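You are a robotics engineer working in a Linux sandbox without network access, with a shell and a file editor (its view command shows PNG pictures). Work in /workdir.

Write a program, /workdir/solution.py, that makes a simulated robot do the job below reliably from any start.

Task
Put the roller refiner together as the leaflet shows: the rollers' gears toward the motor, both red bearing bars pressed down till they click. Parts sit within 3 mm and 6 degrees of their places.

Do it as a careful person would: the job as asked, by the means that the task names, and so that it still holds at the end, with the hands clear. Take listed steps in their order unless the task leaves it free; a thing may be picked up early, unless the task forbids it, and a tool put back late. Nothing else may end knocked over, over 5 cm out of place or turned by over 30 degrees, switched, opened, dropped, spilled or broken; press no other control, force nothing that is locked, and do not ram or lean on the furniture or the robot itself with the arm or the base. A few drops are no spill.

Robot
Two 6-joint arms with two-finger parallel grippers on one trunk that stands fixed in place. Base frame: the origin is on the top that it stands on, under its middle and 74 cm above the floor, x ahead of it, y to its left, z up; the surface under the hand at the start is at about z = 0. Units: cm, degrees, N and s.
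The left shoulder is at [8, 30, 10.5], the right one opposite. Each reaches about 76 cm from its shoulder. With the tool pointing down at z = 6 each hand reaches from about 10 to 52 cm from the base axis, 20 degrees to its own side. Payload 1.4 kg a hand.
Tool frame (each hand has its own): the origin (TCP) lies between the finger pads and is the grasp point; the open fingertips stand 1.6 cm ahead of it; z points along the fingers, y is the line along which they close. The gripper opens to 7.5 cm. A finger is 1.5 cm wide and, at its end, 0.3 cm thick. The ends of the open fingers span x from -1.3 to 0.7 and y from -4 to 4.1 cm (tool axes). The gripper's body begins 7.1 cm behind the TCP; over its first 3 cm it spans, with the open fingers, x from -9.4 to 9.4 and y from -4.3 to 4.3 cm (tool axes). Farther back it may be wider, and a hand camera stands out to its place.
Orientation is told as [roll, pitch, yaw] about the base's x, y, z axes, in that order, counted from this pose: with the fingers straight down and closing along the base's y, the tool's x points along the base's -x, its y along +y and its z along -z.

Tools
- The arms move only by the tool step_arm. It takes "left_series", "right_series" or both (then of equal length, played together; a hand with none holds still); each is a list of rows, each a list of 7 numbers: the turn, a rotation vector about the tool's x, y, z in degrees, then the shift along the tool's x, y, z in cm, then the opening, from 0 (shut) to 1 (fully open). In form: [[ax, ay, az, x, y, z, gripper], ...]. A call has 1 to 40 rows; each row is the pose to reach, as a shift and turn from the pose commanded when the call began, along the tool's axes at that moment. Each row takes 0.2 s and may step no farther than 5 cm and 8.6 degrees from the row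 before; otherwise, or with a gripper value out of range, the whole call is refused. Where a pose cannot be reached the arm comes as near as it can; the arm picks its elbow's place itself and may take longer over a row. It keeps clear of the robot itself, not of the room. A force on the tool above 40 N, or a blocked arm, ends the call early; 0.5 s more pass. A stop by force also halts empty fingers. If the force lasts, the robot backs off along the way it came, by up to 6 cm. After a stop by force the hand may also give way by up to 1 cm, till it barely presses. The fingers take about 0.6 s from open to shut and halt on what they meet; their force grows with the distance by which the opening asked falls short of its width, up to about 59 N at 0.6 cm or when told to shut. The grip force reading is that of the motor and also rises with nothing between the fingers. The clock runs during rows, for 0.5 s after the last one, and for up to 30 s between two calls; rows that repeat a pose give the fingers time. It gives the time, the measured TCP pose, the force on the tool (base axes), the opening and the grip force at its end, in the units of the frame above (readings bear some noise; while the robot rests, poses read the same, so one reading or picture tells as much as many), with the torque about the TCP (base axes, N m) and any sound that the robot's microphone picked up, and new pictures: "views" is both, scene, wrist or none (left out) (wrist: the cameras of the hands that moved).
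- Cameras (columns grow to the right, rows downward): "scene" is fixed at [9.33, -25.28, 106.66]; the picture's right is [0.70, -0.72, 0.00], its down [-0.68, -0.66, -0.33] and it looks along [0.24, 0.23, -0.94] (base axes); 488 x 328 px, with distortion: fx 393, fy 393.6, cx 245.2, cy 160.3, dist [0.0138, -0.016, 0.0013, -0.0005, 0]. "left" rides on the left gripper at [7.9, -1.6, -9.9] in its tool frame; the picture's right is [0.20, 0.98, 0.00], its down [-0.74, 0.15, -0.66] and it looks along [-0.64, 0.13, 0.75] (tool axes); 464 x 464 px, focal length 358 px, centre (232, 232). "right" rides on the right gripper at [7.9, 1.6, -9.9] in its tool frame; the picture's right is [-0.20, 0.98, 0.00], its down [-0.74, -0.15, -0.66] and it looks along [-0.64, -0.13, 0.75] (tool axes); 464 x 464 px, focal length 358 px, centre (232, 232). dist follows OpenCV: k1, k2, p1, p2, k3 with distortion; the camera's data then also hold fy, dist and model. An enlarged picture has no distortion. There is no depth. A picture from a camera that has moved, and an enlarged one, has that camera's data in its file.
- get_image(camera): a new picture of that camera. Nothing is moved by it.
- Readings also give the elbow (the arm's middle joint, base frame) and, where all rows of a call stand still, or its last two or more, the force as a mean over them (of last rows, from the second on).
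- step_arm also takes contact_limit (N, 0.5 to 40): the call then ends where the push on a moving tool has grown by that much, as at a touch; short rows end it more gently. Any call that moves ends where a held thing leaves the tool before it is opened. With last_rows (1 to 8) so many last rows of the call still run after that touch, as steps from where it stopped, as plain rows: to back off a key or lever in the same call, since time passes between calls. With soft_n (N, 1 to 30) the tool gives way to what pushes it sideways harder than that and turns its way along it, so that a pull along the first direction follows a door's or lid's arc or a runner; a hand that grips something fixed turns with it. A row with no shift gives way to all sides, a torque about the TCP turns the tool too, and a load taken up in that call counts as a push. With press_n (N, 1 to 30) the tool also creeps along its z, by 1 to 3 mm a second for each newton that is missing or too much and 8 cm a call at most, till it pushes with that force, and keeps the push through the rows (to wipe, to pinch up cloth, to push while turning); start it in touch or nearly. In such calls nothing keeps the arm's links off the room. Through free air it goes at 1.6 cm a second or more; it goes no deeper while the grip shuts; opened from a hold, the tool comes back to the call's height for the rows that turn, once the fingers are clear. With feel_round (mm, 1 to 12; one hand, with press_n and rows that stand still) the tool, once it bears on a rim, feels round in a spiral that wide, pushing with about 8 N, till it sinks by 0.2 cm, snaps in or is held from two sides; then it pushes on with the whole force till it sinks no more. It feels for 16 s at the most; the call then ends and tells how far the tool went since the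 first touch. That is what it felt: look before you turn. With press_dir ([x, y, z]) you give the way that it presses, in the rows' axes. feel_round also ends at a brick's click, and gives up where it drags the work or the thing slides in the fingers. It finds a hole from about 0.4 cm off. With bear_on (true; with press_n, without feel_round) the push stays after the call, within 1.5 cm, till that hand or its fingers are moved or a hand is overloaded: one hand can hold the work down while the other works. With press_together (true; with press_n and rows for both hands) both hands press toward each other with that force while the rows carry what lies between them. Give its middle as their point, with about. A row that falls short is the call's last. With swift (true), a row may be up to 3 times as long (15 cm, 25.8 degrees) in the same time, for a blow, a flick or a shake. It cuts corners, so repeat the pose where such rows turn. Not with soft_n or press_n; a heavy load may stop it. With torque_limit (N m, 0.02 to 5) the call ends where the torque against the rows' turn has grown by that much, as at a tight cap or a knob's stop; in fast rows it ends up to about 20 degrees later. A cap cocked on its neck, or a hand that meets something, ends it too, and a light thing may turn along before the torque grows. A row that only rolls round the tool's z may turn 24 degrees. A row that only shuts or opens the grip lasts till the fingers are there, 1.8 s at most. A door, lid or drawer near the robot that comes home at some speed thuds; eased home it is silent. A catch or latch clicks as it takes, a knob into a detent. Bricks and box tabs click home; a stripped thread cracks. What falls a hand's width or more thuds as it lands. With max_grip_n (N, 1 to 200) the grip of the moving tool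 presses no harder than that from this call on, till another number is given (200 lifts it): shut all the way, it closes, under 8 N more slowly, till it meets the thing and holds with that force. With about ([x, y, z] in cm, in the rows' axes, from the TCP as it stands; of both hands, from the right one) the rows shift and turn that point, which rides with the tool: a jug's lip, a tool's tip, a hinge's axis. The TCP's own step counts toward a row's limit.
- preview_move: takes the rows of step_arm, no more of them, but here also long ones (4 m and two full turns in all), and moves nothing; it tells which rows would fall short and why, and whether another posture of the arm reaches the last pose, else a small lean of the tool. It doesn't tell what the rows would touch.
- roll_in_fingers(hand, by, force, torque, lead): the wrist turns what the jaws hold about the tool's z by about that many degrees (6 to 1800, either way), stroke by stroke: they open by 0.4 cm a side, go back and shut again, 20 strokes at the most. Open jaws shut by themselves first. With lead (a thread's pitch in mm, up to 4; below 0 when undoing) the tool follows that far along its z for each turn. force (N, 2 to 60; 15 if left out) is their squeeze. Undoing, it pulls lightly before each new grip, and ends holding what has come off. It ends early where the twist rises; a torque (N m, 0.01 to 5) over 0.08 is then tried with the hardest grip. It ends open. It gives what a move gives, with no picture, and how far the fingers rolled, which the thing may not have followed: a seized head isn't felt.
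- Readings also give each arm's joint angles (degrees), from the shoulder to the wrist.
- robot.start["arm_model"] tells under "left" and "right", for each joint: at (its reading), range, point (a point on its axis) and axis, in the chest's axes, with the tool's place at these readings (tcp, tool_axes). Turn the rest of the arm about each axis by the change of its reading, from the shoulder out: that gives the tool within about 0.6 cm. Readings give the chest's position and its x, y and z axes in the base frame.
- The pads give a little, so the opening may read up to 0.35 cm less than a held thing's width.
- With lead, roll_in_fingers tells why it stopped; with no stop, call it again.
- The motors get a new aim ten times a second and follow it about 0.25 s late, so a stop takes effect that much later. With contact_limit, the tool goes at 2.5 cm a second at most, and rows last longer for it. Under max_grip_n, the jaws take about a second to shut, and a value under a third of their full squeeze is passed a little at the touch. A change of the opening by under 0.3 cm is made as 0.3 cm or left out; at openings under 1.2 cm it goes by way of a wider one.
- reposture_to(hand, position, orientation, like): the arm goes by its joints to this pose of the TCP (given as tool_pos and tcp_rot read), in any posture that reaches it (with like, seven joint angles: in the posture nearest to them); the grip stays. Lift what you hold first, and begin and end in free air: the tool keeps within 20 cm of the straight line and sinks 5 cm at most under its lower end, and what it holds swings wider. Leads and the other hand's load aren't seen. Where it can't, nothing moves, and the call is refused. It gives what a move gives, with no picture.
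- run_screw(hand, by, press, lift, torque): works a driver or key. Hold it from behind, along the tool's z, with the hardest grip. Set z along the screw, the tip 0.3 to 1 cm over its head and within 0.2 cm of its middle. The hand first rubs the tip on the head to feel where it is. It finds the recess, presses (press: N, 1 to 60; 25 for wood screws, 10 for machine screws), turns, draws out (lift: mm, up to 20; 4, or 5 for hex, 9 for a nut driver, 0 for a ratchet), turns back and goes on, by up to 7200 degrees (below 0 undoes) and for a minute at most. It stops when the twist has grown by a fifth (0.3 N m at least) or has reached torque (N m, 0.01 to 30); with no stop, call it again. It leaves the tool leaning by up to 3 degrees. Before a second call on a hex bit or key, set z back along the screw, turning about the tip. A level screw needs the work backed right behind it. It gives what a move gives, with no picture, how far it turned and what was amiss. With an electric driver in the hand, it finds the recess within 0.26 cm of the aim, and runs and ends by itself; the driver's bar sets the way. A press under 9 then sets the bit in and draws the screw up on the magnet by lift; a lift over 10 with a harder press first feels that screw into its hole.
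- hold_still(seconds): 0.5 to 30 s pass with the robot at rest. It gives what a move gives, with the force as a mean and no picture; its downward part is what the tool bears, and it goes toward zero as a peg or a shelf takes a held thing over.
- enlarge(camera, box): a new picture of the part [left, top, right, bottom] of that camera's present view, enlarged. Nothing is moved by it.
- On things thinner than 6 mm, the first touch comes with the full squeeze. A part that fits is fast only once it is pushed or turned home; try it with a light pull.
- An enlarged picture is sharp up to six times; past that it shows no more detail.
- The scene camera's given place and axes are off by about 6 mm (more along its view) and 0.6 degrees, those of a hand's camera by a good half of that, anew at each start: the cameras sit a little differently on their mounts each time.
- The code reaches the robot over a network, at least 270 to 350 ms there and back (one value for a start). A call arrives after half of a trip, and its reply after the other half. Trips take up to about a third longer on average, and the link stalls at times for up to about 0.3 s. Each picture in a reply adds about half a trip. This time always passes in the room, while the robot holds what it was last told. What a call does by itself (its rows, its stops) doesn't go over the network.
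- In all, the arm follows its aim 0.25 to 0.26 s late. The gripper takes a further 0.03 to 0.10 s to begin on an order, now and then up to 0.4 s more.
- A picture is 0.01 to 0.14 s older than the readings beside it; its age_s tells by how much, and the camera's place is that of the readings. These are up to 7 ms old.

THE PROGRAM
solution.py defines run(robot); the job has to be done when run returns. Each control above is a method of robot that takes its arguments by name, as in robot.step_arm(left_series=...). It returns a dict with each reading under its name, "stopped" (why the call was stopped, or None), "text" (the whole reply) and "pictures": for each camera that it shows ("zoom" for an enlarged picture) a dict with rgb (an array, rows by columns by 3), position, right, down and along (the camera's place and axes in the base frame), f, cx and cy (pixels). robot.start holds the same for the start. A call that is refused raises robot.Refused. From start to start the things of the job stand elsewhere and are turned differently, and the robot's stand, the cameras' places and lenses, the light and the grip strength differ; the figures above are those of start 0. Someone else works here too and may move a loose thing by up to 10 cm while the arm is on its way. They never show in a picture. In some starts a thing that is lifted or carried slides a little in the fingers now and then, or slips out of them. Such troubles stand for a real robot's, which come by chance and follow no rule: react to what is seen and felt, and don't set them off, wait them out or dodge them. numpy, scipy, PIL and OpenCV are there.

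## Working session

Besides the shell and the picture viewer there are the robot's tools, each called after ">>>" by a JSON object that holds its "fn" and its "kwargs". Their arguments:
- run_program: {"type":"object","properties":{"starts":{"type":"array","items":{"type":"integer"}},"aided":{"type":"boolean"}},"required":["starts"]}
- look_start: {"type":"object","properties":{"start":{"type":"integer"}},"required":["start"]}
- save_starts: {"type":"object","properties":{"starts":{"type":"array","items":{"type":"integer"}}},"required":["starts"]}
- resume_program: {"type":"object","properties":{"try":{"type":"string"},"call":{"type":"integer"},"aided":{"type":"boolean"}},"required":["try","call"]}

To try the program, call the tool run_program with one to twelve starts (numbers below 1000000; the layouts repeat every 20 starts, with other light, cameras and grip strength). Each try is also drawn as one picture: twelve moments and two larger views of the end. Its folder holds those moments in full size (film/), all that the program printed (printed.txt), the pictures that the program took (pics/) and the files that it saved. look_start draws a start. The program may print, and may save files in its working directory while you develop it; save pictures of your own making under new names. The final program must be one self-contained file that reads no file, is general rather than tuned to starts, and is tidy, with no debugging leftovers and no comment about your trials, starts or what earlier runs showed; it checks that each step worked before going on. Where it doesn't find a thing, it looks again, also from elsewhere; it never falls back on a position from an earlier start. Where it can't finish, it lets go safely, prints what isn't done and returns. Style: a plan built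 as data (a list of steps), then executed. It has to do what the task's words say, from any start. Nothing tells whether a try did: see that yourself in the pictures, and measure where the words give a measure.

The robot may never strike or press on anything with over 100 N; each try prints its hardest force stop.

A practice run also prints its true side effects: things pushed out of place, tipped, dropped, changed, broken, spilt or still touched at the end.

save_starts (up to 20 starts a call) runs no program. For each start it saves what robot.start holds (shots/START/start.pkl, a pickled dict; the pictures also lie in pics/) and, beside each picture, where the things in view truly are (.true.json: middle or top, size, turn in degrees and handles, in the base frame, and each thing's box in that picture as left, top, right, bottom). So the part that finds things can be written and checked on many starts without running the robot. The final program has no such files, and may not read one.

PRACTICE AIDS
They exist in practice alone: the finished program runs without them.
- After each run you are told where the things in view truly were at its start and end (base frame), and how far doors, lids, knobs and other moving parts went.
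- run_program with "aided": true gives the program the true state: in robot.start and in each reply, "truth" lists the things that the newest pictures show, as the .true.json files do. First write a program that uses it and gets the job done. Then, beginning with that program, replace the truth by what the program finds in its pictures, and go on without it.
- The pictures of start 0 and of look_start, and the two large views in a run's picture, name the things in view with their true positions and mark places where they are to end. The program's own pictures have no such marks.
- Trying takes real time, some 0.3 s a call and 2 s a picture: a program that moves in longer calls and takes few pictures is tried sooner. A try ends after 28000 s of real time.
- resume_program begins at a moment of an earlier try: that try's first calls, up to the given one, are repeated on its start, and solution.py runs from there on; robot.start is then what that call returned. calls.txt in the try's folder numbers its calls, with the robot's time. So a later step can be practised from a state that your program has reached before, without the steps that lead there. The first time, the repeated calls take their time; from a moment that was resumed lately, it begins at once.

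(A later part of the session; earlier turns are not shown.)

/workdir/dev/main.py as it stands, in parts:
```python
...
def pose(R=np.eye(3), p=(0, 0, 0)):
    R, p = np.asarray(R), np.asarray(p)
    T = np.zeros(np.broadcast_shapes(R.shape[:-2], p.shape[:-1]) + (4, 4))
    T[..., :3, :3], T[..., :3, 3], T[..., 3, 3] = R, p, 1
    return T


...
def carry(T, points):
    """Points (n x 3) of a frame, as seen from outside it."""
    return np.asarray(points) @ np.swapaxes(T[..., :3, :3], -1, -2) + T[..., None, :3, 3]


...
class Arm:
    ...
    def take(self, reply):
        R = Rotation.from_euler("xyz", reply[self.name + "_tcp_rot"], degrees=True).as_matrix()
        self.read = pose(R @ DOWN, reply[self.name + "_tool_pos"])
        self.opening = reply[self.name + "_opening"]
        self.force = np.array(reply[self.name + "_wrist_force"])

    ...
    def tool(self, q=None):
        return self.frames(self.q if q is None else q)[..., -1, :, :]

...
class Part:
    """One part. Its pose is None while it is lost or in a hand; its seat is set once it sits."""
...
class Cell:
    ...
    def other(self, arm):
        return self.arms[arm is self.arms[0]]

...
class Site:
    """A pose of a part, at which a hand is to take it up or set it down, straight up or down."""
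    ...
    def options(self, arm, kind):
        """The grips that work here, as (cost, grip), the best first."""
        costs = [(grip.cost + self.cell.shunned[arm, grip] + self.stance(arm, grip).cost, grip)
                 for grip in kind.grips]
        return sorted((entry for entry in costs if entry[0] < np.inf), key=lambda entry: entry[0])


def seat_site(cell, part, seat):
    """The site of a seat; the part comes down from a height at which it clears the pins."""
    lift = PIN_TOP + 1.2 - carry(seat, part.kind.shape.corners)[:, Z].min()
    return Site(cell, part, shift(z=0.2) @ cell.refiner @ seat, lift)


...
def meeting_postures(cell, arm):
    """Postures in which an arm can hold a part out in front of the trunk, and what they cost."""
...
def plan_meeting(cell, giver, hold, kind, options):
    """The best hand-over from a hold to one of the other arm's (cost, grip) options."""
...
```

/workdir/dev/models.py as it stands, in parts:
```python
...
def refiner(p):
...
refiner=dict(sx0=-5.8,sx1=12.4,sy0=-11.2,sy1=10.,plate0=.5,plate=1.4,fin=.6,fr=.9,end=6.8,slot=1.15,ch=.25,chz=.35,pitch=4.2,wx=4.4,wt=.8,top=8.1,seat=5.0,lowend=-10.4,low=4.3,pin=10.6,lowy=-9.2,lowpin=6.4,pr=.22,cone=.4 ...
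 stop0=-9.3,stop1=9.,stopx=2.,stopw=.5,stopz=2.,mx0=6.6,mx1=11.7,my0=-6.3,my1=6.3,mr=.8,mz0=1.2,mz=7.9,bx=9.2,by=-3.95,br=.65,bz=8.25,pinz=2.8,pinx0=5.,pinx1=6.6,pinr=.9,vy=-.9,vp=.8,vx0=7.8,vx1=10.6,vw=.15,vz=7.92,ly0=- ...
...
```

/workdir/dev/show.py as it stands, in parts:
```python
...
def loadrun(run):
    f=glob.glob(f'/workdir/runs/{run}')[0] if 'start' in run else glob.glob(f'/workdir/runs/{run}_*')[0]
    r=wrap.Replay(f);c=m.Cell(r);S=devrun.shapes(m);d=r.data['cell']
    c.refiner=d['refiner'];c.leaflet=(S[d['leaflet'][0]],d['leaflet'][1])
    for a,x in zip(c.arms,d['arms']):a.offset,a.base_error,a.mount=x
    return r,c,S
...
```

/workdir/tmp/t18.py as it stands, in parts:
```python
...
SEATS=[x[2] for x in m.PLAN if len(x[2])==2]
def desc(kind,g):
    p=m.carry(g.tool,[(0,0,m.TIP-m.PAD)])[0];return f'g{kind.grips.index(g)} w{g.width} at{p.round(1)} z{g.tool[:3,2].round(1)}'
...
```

View /workdir/runs/021_start2/film.png

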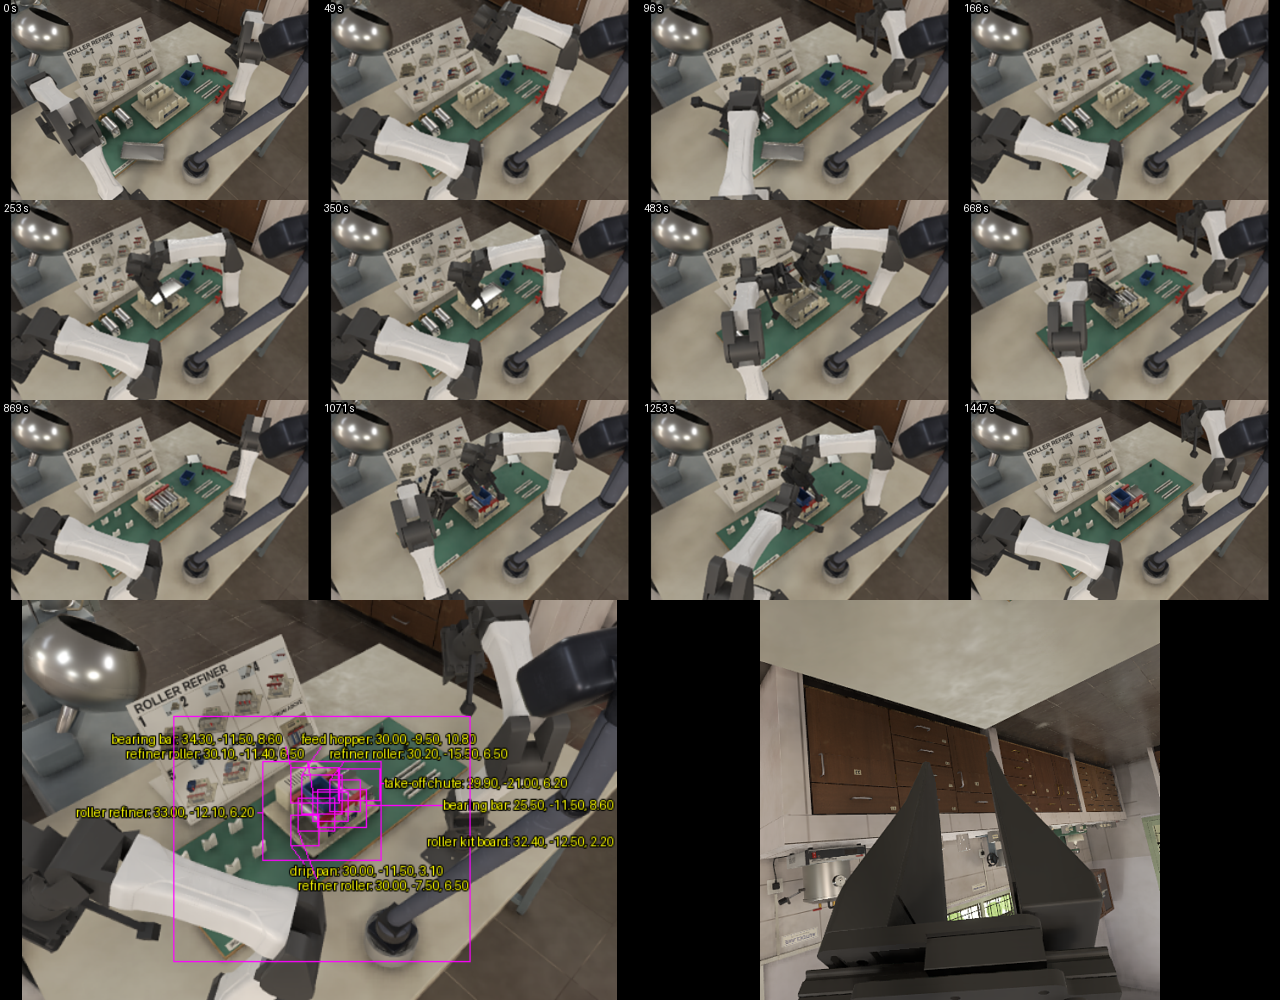

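```bash
cd /workdir && ./tr 021_start2 "Step: set the hopper" | grep -v "refiner REF" | sed 's/to \[[^]]*\]//' | head -75
```

```text
[460] ## Step: set the hopper on the tall pins
[460] plan_pick 0.3 right g6 open 7.5 part [36.07 -33.78 0.78] 0.2s
[461] travel left  qerr [-0.7 -0.19 0.38 -0.69 -0.4 -0.23] 0.0s
[462] travel right  qerr [-0.24 -0.2 0.34 0.35 -0.56 0.46] 0.1s
[463] fit#169 part HOPPER s 0.59 w 20.5 moved [0.04 -0.09 0.03] [-0. -0.5 0.7]
[465] r settle2 4.88  err [-0.06 0.08 -0.06] 0.15deg F [2. -1. 0.] sag [-0.13 -0. -0.11 -0.05 -0. -0.24]
[466] fit#170 part HOPPER s 0.56 w 27.9 moved [0. -0.08 -0.02] [-0.1 0.1 -0.2]
[469] r settle3 0.18  err [0.1 0. 0.11] 0.13deg F [-2. 0. -1.] sag [-0.22 -0.09 0.02 -0.2 0.05 -0.18]
[470] r approach1 2.70  err [0.04 -0.06 -0.04] 0.18deg F [1. 0. 2.]
[471] set_jaws right 0.00 -> 5.30 0.0s
[472] fit#171 load HOPPER s 0.51 w 19.1 moved [-0.03 0.1 -0.05] [-0. 0.1 -0.]
[472] at [5.89 -22.32 1.99] yaw -163.5 up [0.9 0.6] true [6.1 -22. 2.1] yaw 106 tilt 0
[473] r approach1 6.50  err [0.01 -0.1 -0.19] 0.20deg F [-1. 0. -3.]
[474] travel right  qerr [-0.05 -0.15 0.29 -0.23 0.67 0.55] 0.2s
[476] r settle2 0.20  err [0.08 0. -0.15] 0.23deg F [-1. 1. -1.] sag [-0.08 -0.27 -0.09 -0.02 0.2 0.05]
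[477] travel left  qerr [0.03 -0.54 -0.31 -0.08 -0.43 -0.22] 0.0s
[477] watch camera [8.95 16.54 26.34] own [-11.35 3.68 22.94] 1.1s
[479] fit#174 gauge HOPPER s 0.12 w 1.0 moved [-0.47 0.07 0.09] [2.1 -0.7 0.3]
[479] at [-0.4 2.12 13.81] yaw -89.6 up [-2. 0.5] true [-0.3 2.2 12.3] yaw 180 tilt 2
[480] r approach1 0.85  err [-0.01 -0.06 0.17] 0.21deg F [4. 3. 3.]
[481] r approach1 1.17  err [0. -0.07 1.03] 1.28deg F [2. 2. 5.]
[482] r approach1 0.97  err [0.07 -0.01 -0.03] 0.35deg F [-1. -2. -1.]
[484] fit#177 gauge HOPPER s 0.13 w 1.4 moved [-0.86 -0.06 0.15] [4.4 0.3 -0.1]
[484] at [-0.78 1.97 14.] yaw -90.2 up [-4.1 -0.2] true [-0.4 2. 12.3] yaw 180 tilt 1
[485] r approach1 0.97  err [0.06 -0.09 0.15] 0.27deg F [2. 1. 1.]
[486] r approach1 1.16  err [0.02 -0.12 1.] 1.28deg F [1. 1. 7.]
[487] r approach1 1.01  err [0.06 -0.05 -0.08] 0.35deg F [-2. -3. -2.]
[489] fit#180 gauge HOPPER s 0.12 w 1.0 moved [0.3 0.09 -0.69] [4.7 -3.5 -1.]
[489] at [0.37 2.08 13.11] yaw -91.0 up [-4.4 3.6] true [-0.4 2. 12.3] yaw 180 tilt 1
[491] r settle2 0.17  err [-0.02 -0. -0.1] 0.34deg F [-2. -2. -3.] sag [-0.26 -0.22 -0.35 0.16 -0.15 -0.18]
[492] r approach1 0.90  err [0.06 0.07 0.2] 0.36deg F [2. 2. 1.]
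[493] r approach1 1.20  err [0.17 -0.06 0.45] 0.95deg F [2. 2. 2.]
[494] r approach1 1.60  err [0.08 -0.11 -0.06] 0.42deg F [-2. -2. -2.]
[496] fit#183 gauge HOPPER s 0.11 w 0.6 moved [-0.43 -0.06 0.04] [1.9 -1.5 0.5]
[496] at [-0.34 1.87 13.86] yaw -89.7 up [-1.5 1.8] true [-0.3 1.9 12.3] yaw 179 tilt 1
[502] r settle6 0.31  err [-0.03 0.04 0.08] 0.20deg F [-1. -0. 0.] sag [-0.09 -0.34 0.08 -0.03 -0.21 -0.23]
[503] r approach1 1.08  err [0.02 0.04 0.13] 0.26deg F [3. 4. 2.]
[504] r approach1 1.13  err [-0.1 0.03 0.97] 1.44deg F [3. 3. 6.]
[505] r approach1 1.07  err [-0.1 0.09 -0.17] 0.20deg F [-2. -1. -2.]
[507] fit#186 gauge HOPPER s 0.09 w -0.3 moved [0.2 0.11 -0.85] [1.1 -3.5 0.1]
[507] at [0.1 2.25 12.85] yaw -89.7 up [-1.2 3.4] true [-0.6 2.2 12.2] yaw 180 tilt 1
[512] r settle5 0.22  err [0.02 -0.02 0.01] 0.20deg F [-2. -1. -2.] sag [-0.08 -0.33 -0.03 -0.12 -0.1 -0.17]
[513] r approach1 1.01  err [0. -0.01 0.23] 0.39deg F [2. 2. 1.]
[514] r approach1 1.23  err [-0.02 0.03 1.03] 1.51deg F [2. 2. 6.]
[515] r approach1 1.00  err [0.05 -0.04 -0.11] 0.18deg F [-2. -1. -3.]
[517] fit#189 gauge HOPPER s 0.12 w 0.9 moved [0.3 0.21 -0.73] [4.6 -3.9 -1.1]
[517] at [0.36 2.21 13.04] yaw -90.8 up [-4.5 4.] true [-0.4 2.1 12.3] yaw 180 tilt 1
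[520] r settle3 0.20  err [0.01 0.03 -0.02] 0.11deg F [-1. -0. -1.] sag [-0.16 -0.35 0.08 -0.16 0.01 -0.14]
[521] r approach1 0.98  err [0.02 0.02 0.14] 0.28deg F [1. 2. -0.]
[522] r approach1 1.14  err [-0.04 -0.03 0.99] 1.64deg F [1. 1. 5.]
[523] r approach1 1.03  err [-0.02 -0.09 -0.15] 0.15deg F [-2. -2. -3.]
[523] ## setback: the hopper doesn't go in
[527] r approach1 0.16  err [-0.08 -0.03 -0.2] 0.34deg F [-2. -3. -2.]
[529] travel left  qerr [0.12 0.42 0.44 -0.26 0.32 -0.21] 0.0s
[530] travel right  qerr [-0.01 -0.01 0.25 0.05 0.05 0.01] 0.0s
[532] r settle2 0.16  err [-0.07 -0.11 -0.14] 0.37deg F [-2. -1. -1.] sag [0.07 -0.02 -0.23 -0.07 0.03 0.04]
[533] travel left  qerr [0.53 -0.7 -0.21 0.65 0.62 0.72] 0.0s
[533] watch camera [-20.28 13.37 20.44] own [-11.48 3.63 22.97] 1.1s
[535] fit#192 gauge HOPPER s 0.10 w -0.2 moved [-0.06 0.04 0.09] [2.9 0.6 -0.1]
[535] at [-0.13 1.98 13.82] yaw -90.1 up [-2.7 -0.8] true [-0.5 2. 12.2] yaw 180 tilt 2
[538] r settle3 0.19  err [-0.01 -0.04 0.03] 0.13deg F [0. -0. -0.] sag [-0.05 -0.24 0.04 -0.22 -0.12 -0.12]
[539] r approach1 1.03  err [-0.03 -0.06 0.11] 0.26deg F [1. 2. 2.]
[540] r approach1 1.11  err [-0.02 -0.04 1.01] 1.43deg F [0. 1. 6.]
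[541] r approach1 0.99  err [0. -0.06 -0.12] 0.05deg F [-2. -2. -3.]
[543] fit#195 gauge HOPPER s 0.10 w -0.1 moved [-0.3 0.04 -0.11] [2.3 -3. -0.6]
[543] at [-0.29 2.03 13.64] yaw -90.5 up [-2.3 3.] true [-0.5 2. 12.3] yaw 180 tilt 1
[544] r approach1 0.88  err [-0.04 -0.11 0.12] 0.22deg F [1. 3. 2.]
[545] r approach1 1.13  err [-0.02 -0.08 1.] 1.43deg F [1. 1. 6.]
[546] r approach1 1.00  err [0.01 -0.12 -0.22] 0.13deg F [-3. -2. -3.]
[548] fit#198 gauge HOPPER s 0.09 w -0.4 moved [-0.03 0.05 0.04] [3.8 1.5 -0.4]
[548] at [-0.01 1.99 13.7] yaw -90.5 up [-3.9 -1.4] true [-0.5 2. 12.2] yaw 180 tilt 1
[554] r settle6 0.31  err [0.01 -0.12 0.03] 0.15deg F [-2. -2. -2.] sag [0.11 -0.11 -0.2 -0.1 -0.06 0.05]
[555] r approach1 1.04  err [0.02 0.01 0.07] 0.15deg F [2. 2. 1.]
[556] r approach1 1.07  err [0.16 -0. 0.12] 0.52deg F [2. 2. 2.]
[558] fit#201 gauge HOPPER s 0.11 w 0.6 moved [-0.27 -0.03 0.12] [2.9 -0.4 0.]
```

```bash
cd /workdir && cat > dev/slides.py <<'E'
from show import *
for f in sorted(glob.glob('/workdir/runs/'+sys.argv[1]+'*')):
    r,c,S=loadrun(f.split('/')[-1]);prev={}
    for i,(n,k,rep) in enumerate(r.log):
        if not isinstance(rep,dict) or 'left_tool_pos' not in rep:continue
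        for a in c.arms:
            a.take(rep)
            if rep[a.name+'_grasp_force']<25:prev.pop(a.name,None);continue
            T=a.tool();L=[t for t in rep.get('truth',[]) if t['name'] in('refiner roller','bearing bar','feed hopper','drip pan','take-off chute')]
            if not L:continue
            loc=lambda t:m.carry(m.inv(T),[t['centre']])[0]
            if a.name not in prev:
                t=min(L,key=lambda t:m.norm(loc(t)-(0,0,1))-(7.5 if t['name']=='drip pan' and a.opening<.3 and i<200 else 0))
            else:
                L=[t for t in L if t['name']==prev[a.name][0]]
                if not L:continue
                t=min(L,key=lambda t:m.norm(loc(t)-prev[a.name][1]));d=loc(t)-prev[a.name][1]
                if m.norm(d)>.55 and prev[a.name][4]>.05:print(f[14:],prev[a.name][2],i,a.name[0],t['name'],'tool',d.round(1),'world',(T[:3,:3]@d).round(1),'z',T[2,3].round(1),'tilt',prev[a.name][3],t['tilt'],'open',a.opening)
            prev[a.name]=(t['name'],loc(t),i,t['tilt'],a.opening)
E
./py dev/slides.py 021 | head -30; ./tr 021_start2 | grep -v "refiner REF\|approach" | sed 's/to \[[^]]*\]//' | sed -n 8,26p; ./tr 021_start0 "middle slots" | grep -B12 "falls short" | grep -v "refiner REF"
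```

```text
021_start0 132 133 l refiner roller tool [0.6 0.  0.2] world [-0.5 -0.  -0.4] z 14.8 tilt 87 88 open 3.93
021_start0 191 192 l refiner roller tool [-0.1  0.6 -0.1] world [ 0.   0.6 -0.3] z 13.9 tilt 87 92 open 3.9
021_start2 85 86 r drip pan tool [ 0.2 -0.3 -0.5] world [-0.3 -0.4  0.4] z 15.5 tilt 3 3 open 0.25
021_start2 352 354 r bearing bar tool [ 0.  -0.1  0.7] world [ 0.1 -0.  -0.7] z 9.4 tilt 110 111 open 1.0
021_start2 354 355 r bearing bar tool [-0.3  0.6  0. ] world [-0.5 -0.  -0.4] z 16.9 tilt 111 44 open 1.0
021_start2 394 395 l bearing bar tool [-1.1  0.2 -0.5] world [ 0.2 -0.7  1. ] z 9.5 tilt 1 0 open 1.12
021_start2 395 396 l bearing bar tool [ 1.1 -0.2  0.4] world [-0.2  0.6 -1. ] z 10.5 tilt 0 0 open 1.12
021_start2 413 414 r bearing bar tool [ 0.1 -0.7  0.2] world [-0.5 -0.3 -0.4] z 15.7 tilt 101 67 open 1.0
021_start2 453 454 l bearing bar tool [-1.3 -0.1 -0.5] world [-0.  -0.8  1.1] z 9.4 tilt 0 0 open 1.12
021_start2 454 455 l bearing bar tool [ 1.2 -0.   0.6] world [-0.1  0.7 -1.1] z 10.5 tilt 0 0 open 1.12
021_start2 471 473 r feed hopper tool [0.5 0.  1.3] world [-0.   0.  -1.4] z 11.4 tilt 0 2 open 5.28
021_start3 85 87 l drip pan tool [-0.  -0.1  0.6] world [-0.2 -0.2 -0.6] z 9.3 tilt 1 4 open 0.23
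021_start3 310 311 l bearing bar tool [-0.4 -0.6  0. ] world [-0.6 -0.3  0.2] z 16.2 tilt 55 1 open 1.13
021_start3 340 341 l bearing bar tool [-0.8  0.4 -0.4] world [ 0.4 -0.4  0.8] z 9.3 tilt 0 0 open 1.13
021_start3 341 342 l bearing bar tool [ 0.8 -0.3  0.4] world [-0.3  0.4 -0.8] z 10.1 tilt 0 0 open 1.13
021_start3 399 400 l bearing bar tool [-0.6  0.2 -0.4] world [ 0.3 -0.4  0.5] z 9.9 tilt 0 0 open 1.13
021_start3 400 401 l bearing bar tool [ 0.5 -0.3  0.4] world [-0.3  0.3 -0.5] z 10.4 tilt 0 0 open 1.13
[81] r settle2 0.36  err [-0.07 -0.01 -0.16] 0.21deg F [0. -0. -1.] sag [0. -0.17 -0.08 0.09 -0.15 -0.04]
[83] set_jaws right 0.00 -> 0.25 0.0s
[84] fit#40 load PAN s 0.32 w 9.0 moved [0.03 -0.05 -0.12] [-0.6 -1.2 0.3]
[84] at [-11.35 22.24 1.12] yaw -137.0 up [-2. -1.7] true [-10.9 21.3 0.8] yaw -47 tilt 3
[86] travel right  qerr [0.4 -0.43 -0.26 -0.38 -0.77 -0.14] 0.1s
[88] r settle2 0.65  err [-0.22 0.09 -0.16] 0.57deg F [0. 2. -2.] sag [-0.09 -0.11 -0.43 0.23 0.33 -0.14]
[88] watch camera [-14.13 47.58 29.08] own [-11.83 9.98 20.82] 0.2s
[89] fit#42 gauge PAN s 0.28 w 7.4 moved [-0.61 -0.14 -0.31] [-0.6 0.5 -2.]
[89] at [-0.83 -0.04 12.09] yaw 88.1 up [-0.4 0.9] true [-1.1 0. 12.3] yaw 180 tilt 3
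[91] r settle2 0.77  err [-0. -0.03 0.09] 0.34deg F [1. 0. -2.] sag [0. -0.07 -0.28 0.04 0.43 -0.35]
[92] fit#44 gauge PAN s 0.32 w 8.8 moved [0.01 -0.08 -0.08] [0.6 0.2 -0.2]
[92] at [-0.03 -0.11 12.58] yaw 89.5 up [0.8 0.3] true [-0.3 0. 12.8] yaw 181 tilt 2
[95] r settle3 0.18  err [0.04 0.02 -0.02] 0.05deg F [-0. -0. -2.] sag [0.04 -0.46 -0.21 0.1 0.49 -0.27]
[99] fit#46 gauge PAN s 0.32 w 9.0 moved [0. 0.02 0.03] [-0.1 -0.5 0.1]
[99] at [-0.04 0.02 9.35] yaw 90.1 up [-0.1 -0.5] true [-0.3 0.1 9.6] yaw 182 tilt 2
[103] fit#48 gauge PAN s 0.30 w 8.1 moved [-0.02 -0.04 0.11] [-1. 0.7 -0.3]
[103] at [-0.08 -0.07 9.65] yaw 89.7 up [-0.7 0.4] true [-0.3 0. 9.8] yaw 182 tilt 2
[105] r settle2 0.15  err [0.01 0.01 0.1] 0.10deg F [-3. -3. -4.] sag [0.07 -0.44 -0.04 -0.03 0.57 -0.22]
[109] fit#50 gauge PAN s 0.33 w 9.5 moved [0.02 -0.01 -0.01] [0.1 0.3 0.1]
[180] travel left to [39.17 16.31 11.5] qerr [-0.28 -0.61 0.01 -0.68 -0.01 -0.37] 0.1s
[181] fit#76 part ROLLER s 0.45 w 10.6 moved [0.18 0.16 0.37] [0.1 -0.1 0.1]
[183] l settle2 4.94 to [40.99 16.39 7.26] err [-0.04 0.06 -0.2] 0.28deg F [1. -0. -1.] sag [-0.02 -0.17 -0.18 0.12 0.08 -0.03]
[184] fit#77 part ROLLER s 0.44 w 15.6 moved [-0.05 -0.08 0.06] [0.1 0.1 -0.]
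[187] l settle3 0.30 to [40.94 16.31 7.32] err [0.03 -0.01 0.04] 0.21deg F [0. 0. -1.] sag [0. -0.1 -0.2 -0.04 0.07 0.01]
[188] l approach1 2.63 to [41.82 16.28 4.88] err [0.19 -0.04 0.18] 0.30deg F [0. -0. 2.]
[189] set_jaws left 0.00 -> 3.90 0.0s
[190] fit#78 load ROLLER s 0.45 w 12.0 moved [-0.06 -0.01 0.03] [0. -0. -0.1]
[190] at [7.5 17.66 2.96] yaw -0.1 up [-0.2 -0.8] true [7.6 17.5 3.1] yaw 0 tilt 90
[191] l approach1 6.50 to [42.05 16.29 11.44] err [-0.55 0.32 -1.18] 2.75deg F [0. -0. -5.]
[192] travel left to [34.62 -0.64 15.53] qerr [2.15 0.27 -0.05 4.03 -4.88 1.31] 0.1s
[196] l settle4 3.27 to [34.62 -0.64 15.53] err [-0.45 -0.19 -0.65] 1.51deg F [-1. 1. -6.] sag [-0.24 -1.19 -1.25 -3.34 1.85 -0.81]
[196] ## setback: the left arm falls short
```

```bash
cd /workdir && cat > tmp/u5.py <<'E'
from show import *
from t18 import desc,SEATS
r,c,S=loadrun('021_start0');R=[x for x in r.data['recs'] if x['tag']=='recognise' and x['shape']=='BAR']
c.parts=[m.Part(k,c.refiner@s,s) for k,s in SEATS[:4]]+[m.Part(m.BAR,x['pose']) for x in R]
for p in c.parts[4:]:
    print(p.pose[:3,3],p.pose[2,:3]);site=m.seat_site(c,p,SEATS[4][1]);ly=m.Site(c,p,p.pose,6.5)
    for a in c.arms:
        so=site.options(c.other(a),m.BAR);print(a.name,'seat(other)',[(round(x,1),desc(m.BAR,g)) for x,g in so[:3]])
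        for x,g in ly.options(a,m.BAR)[:4]:print('   pick',round(x,1),desc(m.BAR,g),m.plan_meeting(c,a,g,m.BAR,so).cost)
for a in c.arms:print(len(m.meeting_postures(c,a)[0]))
E
./py tmp/u5.py
```

```text
[14.88 -8.75  0.44] [0.   1.   0.01]
left seat(other) [(np.float64(3.3), 'g0 w1.2 at[0.  0.  0.6] z[ 0.6  0.  -0.8]'), (np.float64(3.3), 'g5 w1.2 at[0.  0.  0.6] z[-0.6  0.  -0.8]'), (np.float64(3.9), 'g1 w1.2 at[0.  0.  0.6] z[ 0.3  0.  -0.9]')]
right seat(other) [(np.float64(3.3), 'g0 w1.2 at[0.  0.  0.6] z[ 0.6  0.  -0.8]'), (np.float64(3.3), 'g5 w1.2 at[0.  0.  0.6] z[-0.6  0.  -0.8]'), (np.float64(3.8), 'g1 w1.2 at[0.  0.  0.6] z[ 0.3  0.  -0.9]')]
[14.89 -8.75  0.45] [0.   1.   0.01]
left seat(other) [(np.float64(3.3), 'g0 w1.2 at[0.  0.  0.6] z[ 0.6  0.  -0.8]'), (np.float64(3.3), 'g5 w1.2 at[0.  0.  0.6] z[-0.6  0.  -0.8]'), (np.float64(3.9), 'g1 w1.2 at[0.  0.  0.6] z[ 0.3  0.  -0.9]')]
right seat(other) [(np.float64(3.3), 'g0 w1.2 at[0.  0.  0.6] z[ 0.6  0.  -0.8]'), (np.float64(3.3), 'g5 w1.2 at[0.  0.  0.6] z[-0.6  0.  -0.8]'), (np.float64(3.8), 'g1 w1.2 at[0.  0.  0.6] z[ 0.3  0.  -0.9]')]
1208
1165
```

```bash
cd /workdir; wc -l dev/src/*.py; ls runs | tail
```

```text
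  220 dev/src/10_geometry.py
  136 dev/src/20_models.py
  213 dev/src/30_arm.py
  277 dev/src/40_vision.py
   78 dev/src/50_calibration.py
  117 dev/src/55_parts.py
  227 dev/src/60_cell.py
  112 dev/src/65_survey.py
  171 dev/src/70_planner.py
  203 dev/src/80_skills.py
   41 dev/src/90_plan.py
 1795 total
018_start80
019_start0
019_start2
019_start4
020_start0
020_start2
020_start3
021_start0
021_start2
021_start3
```

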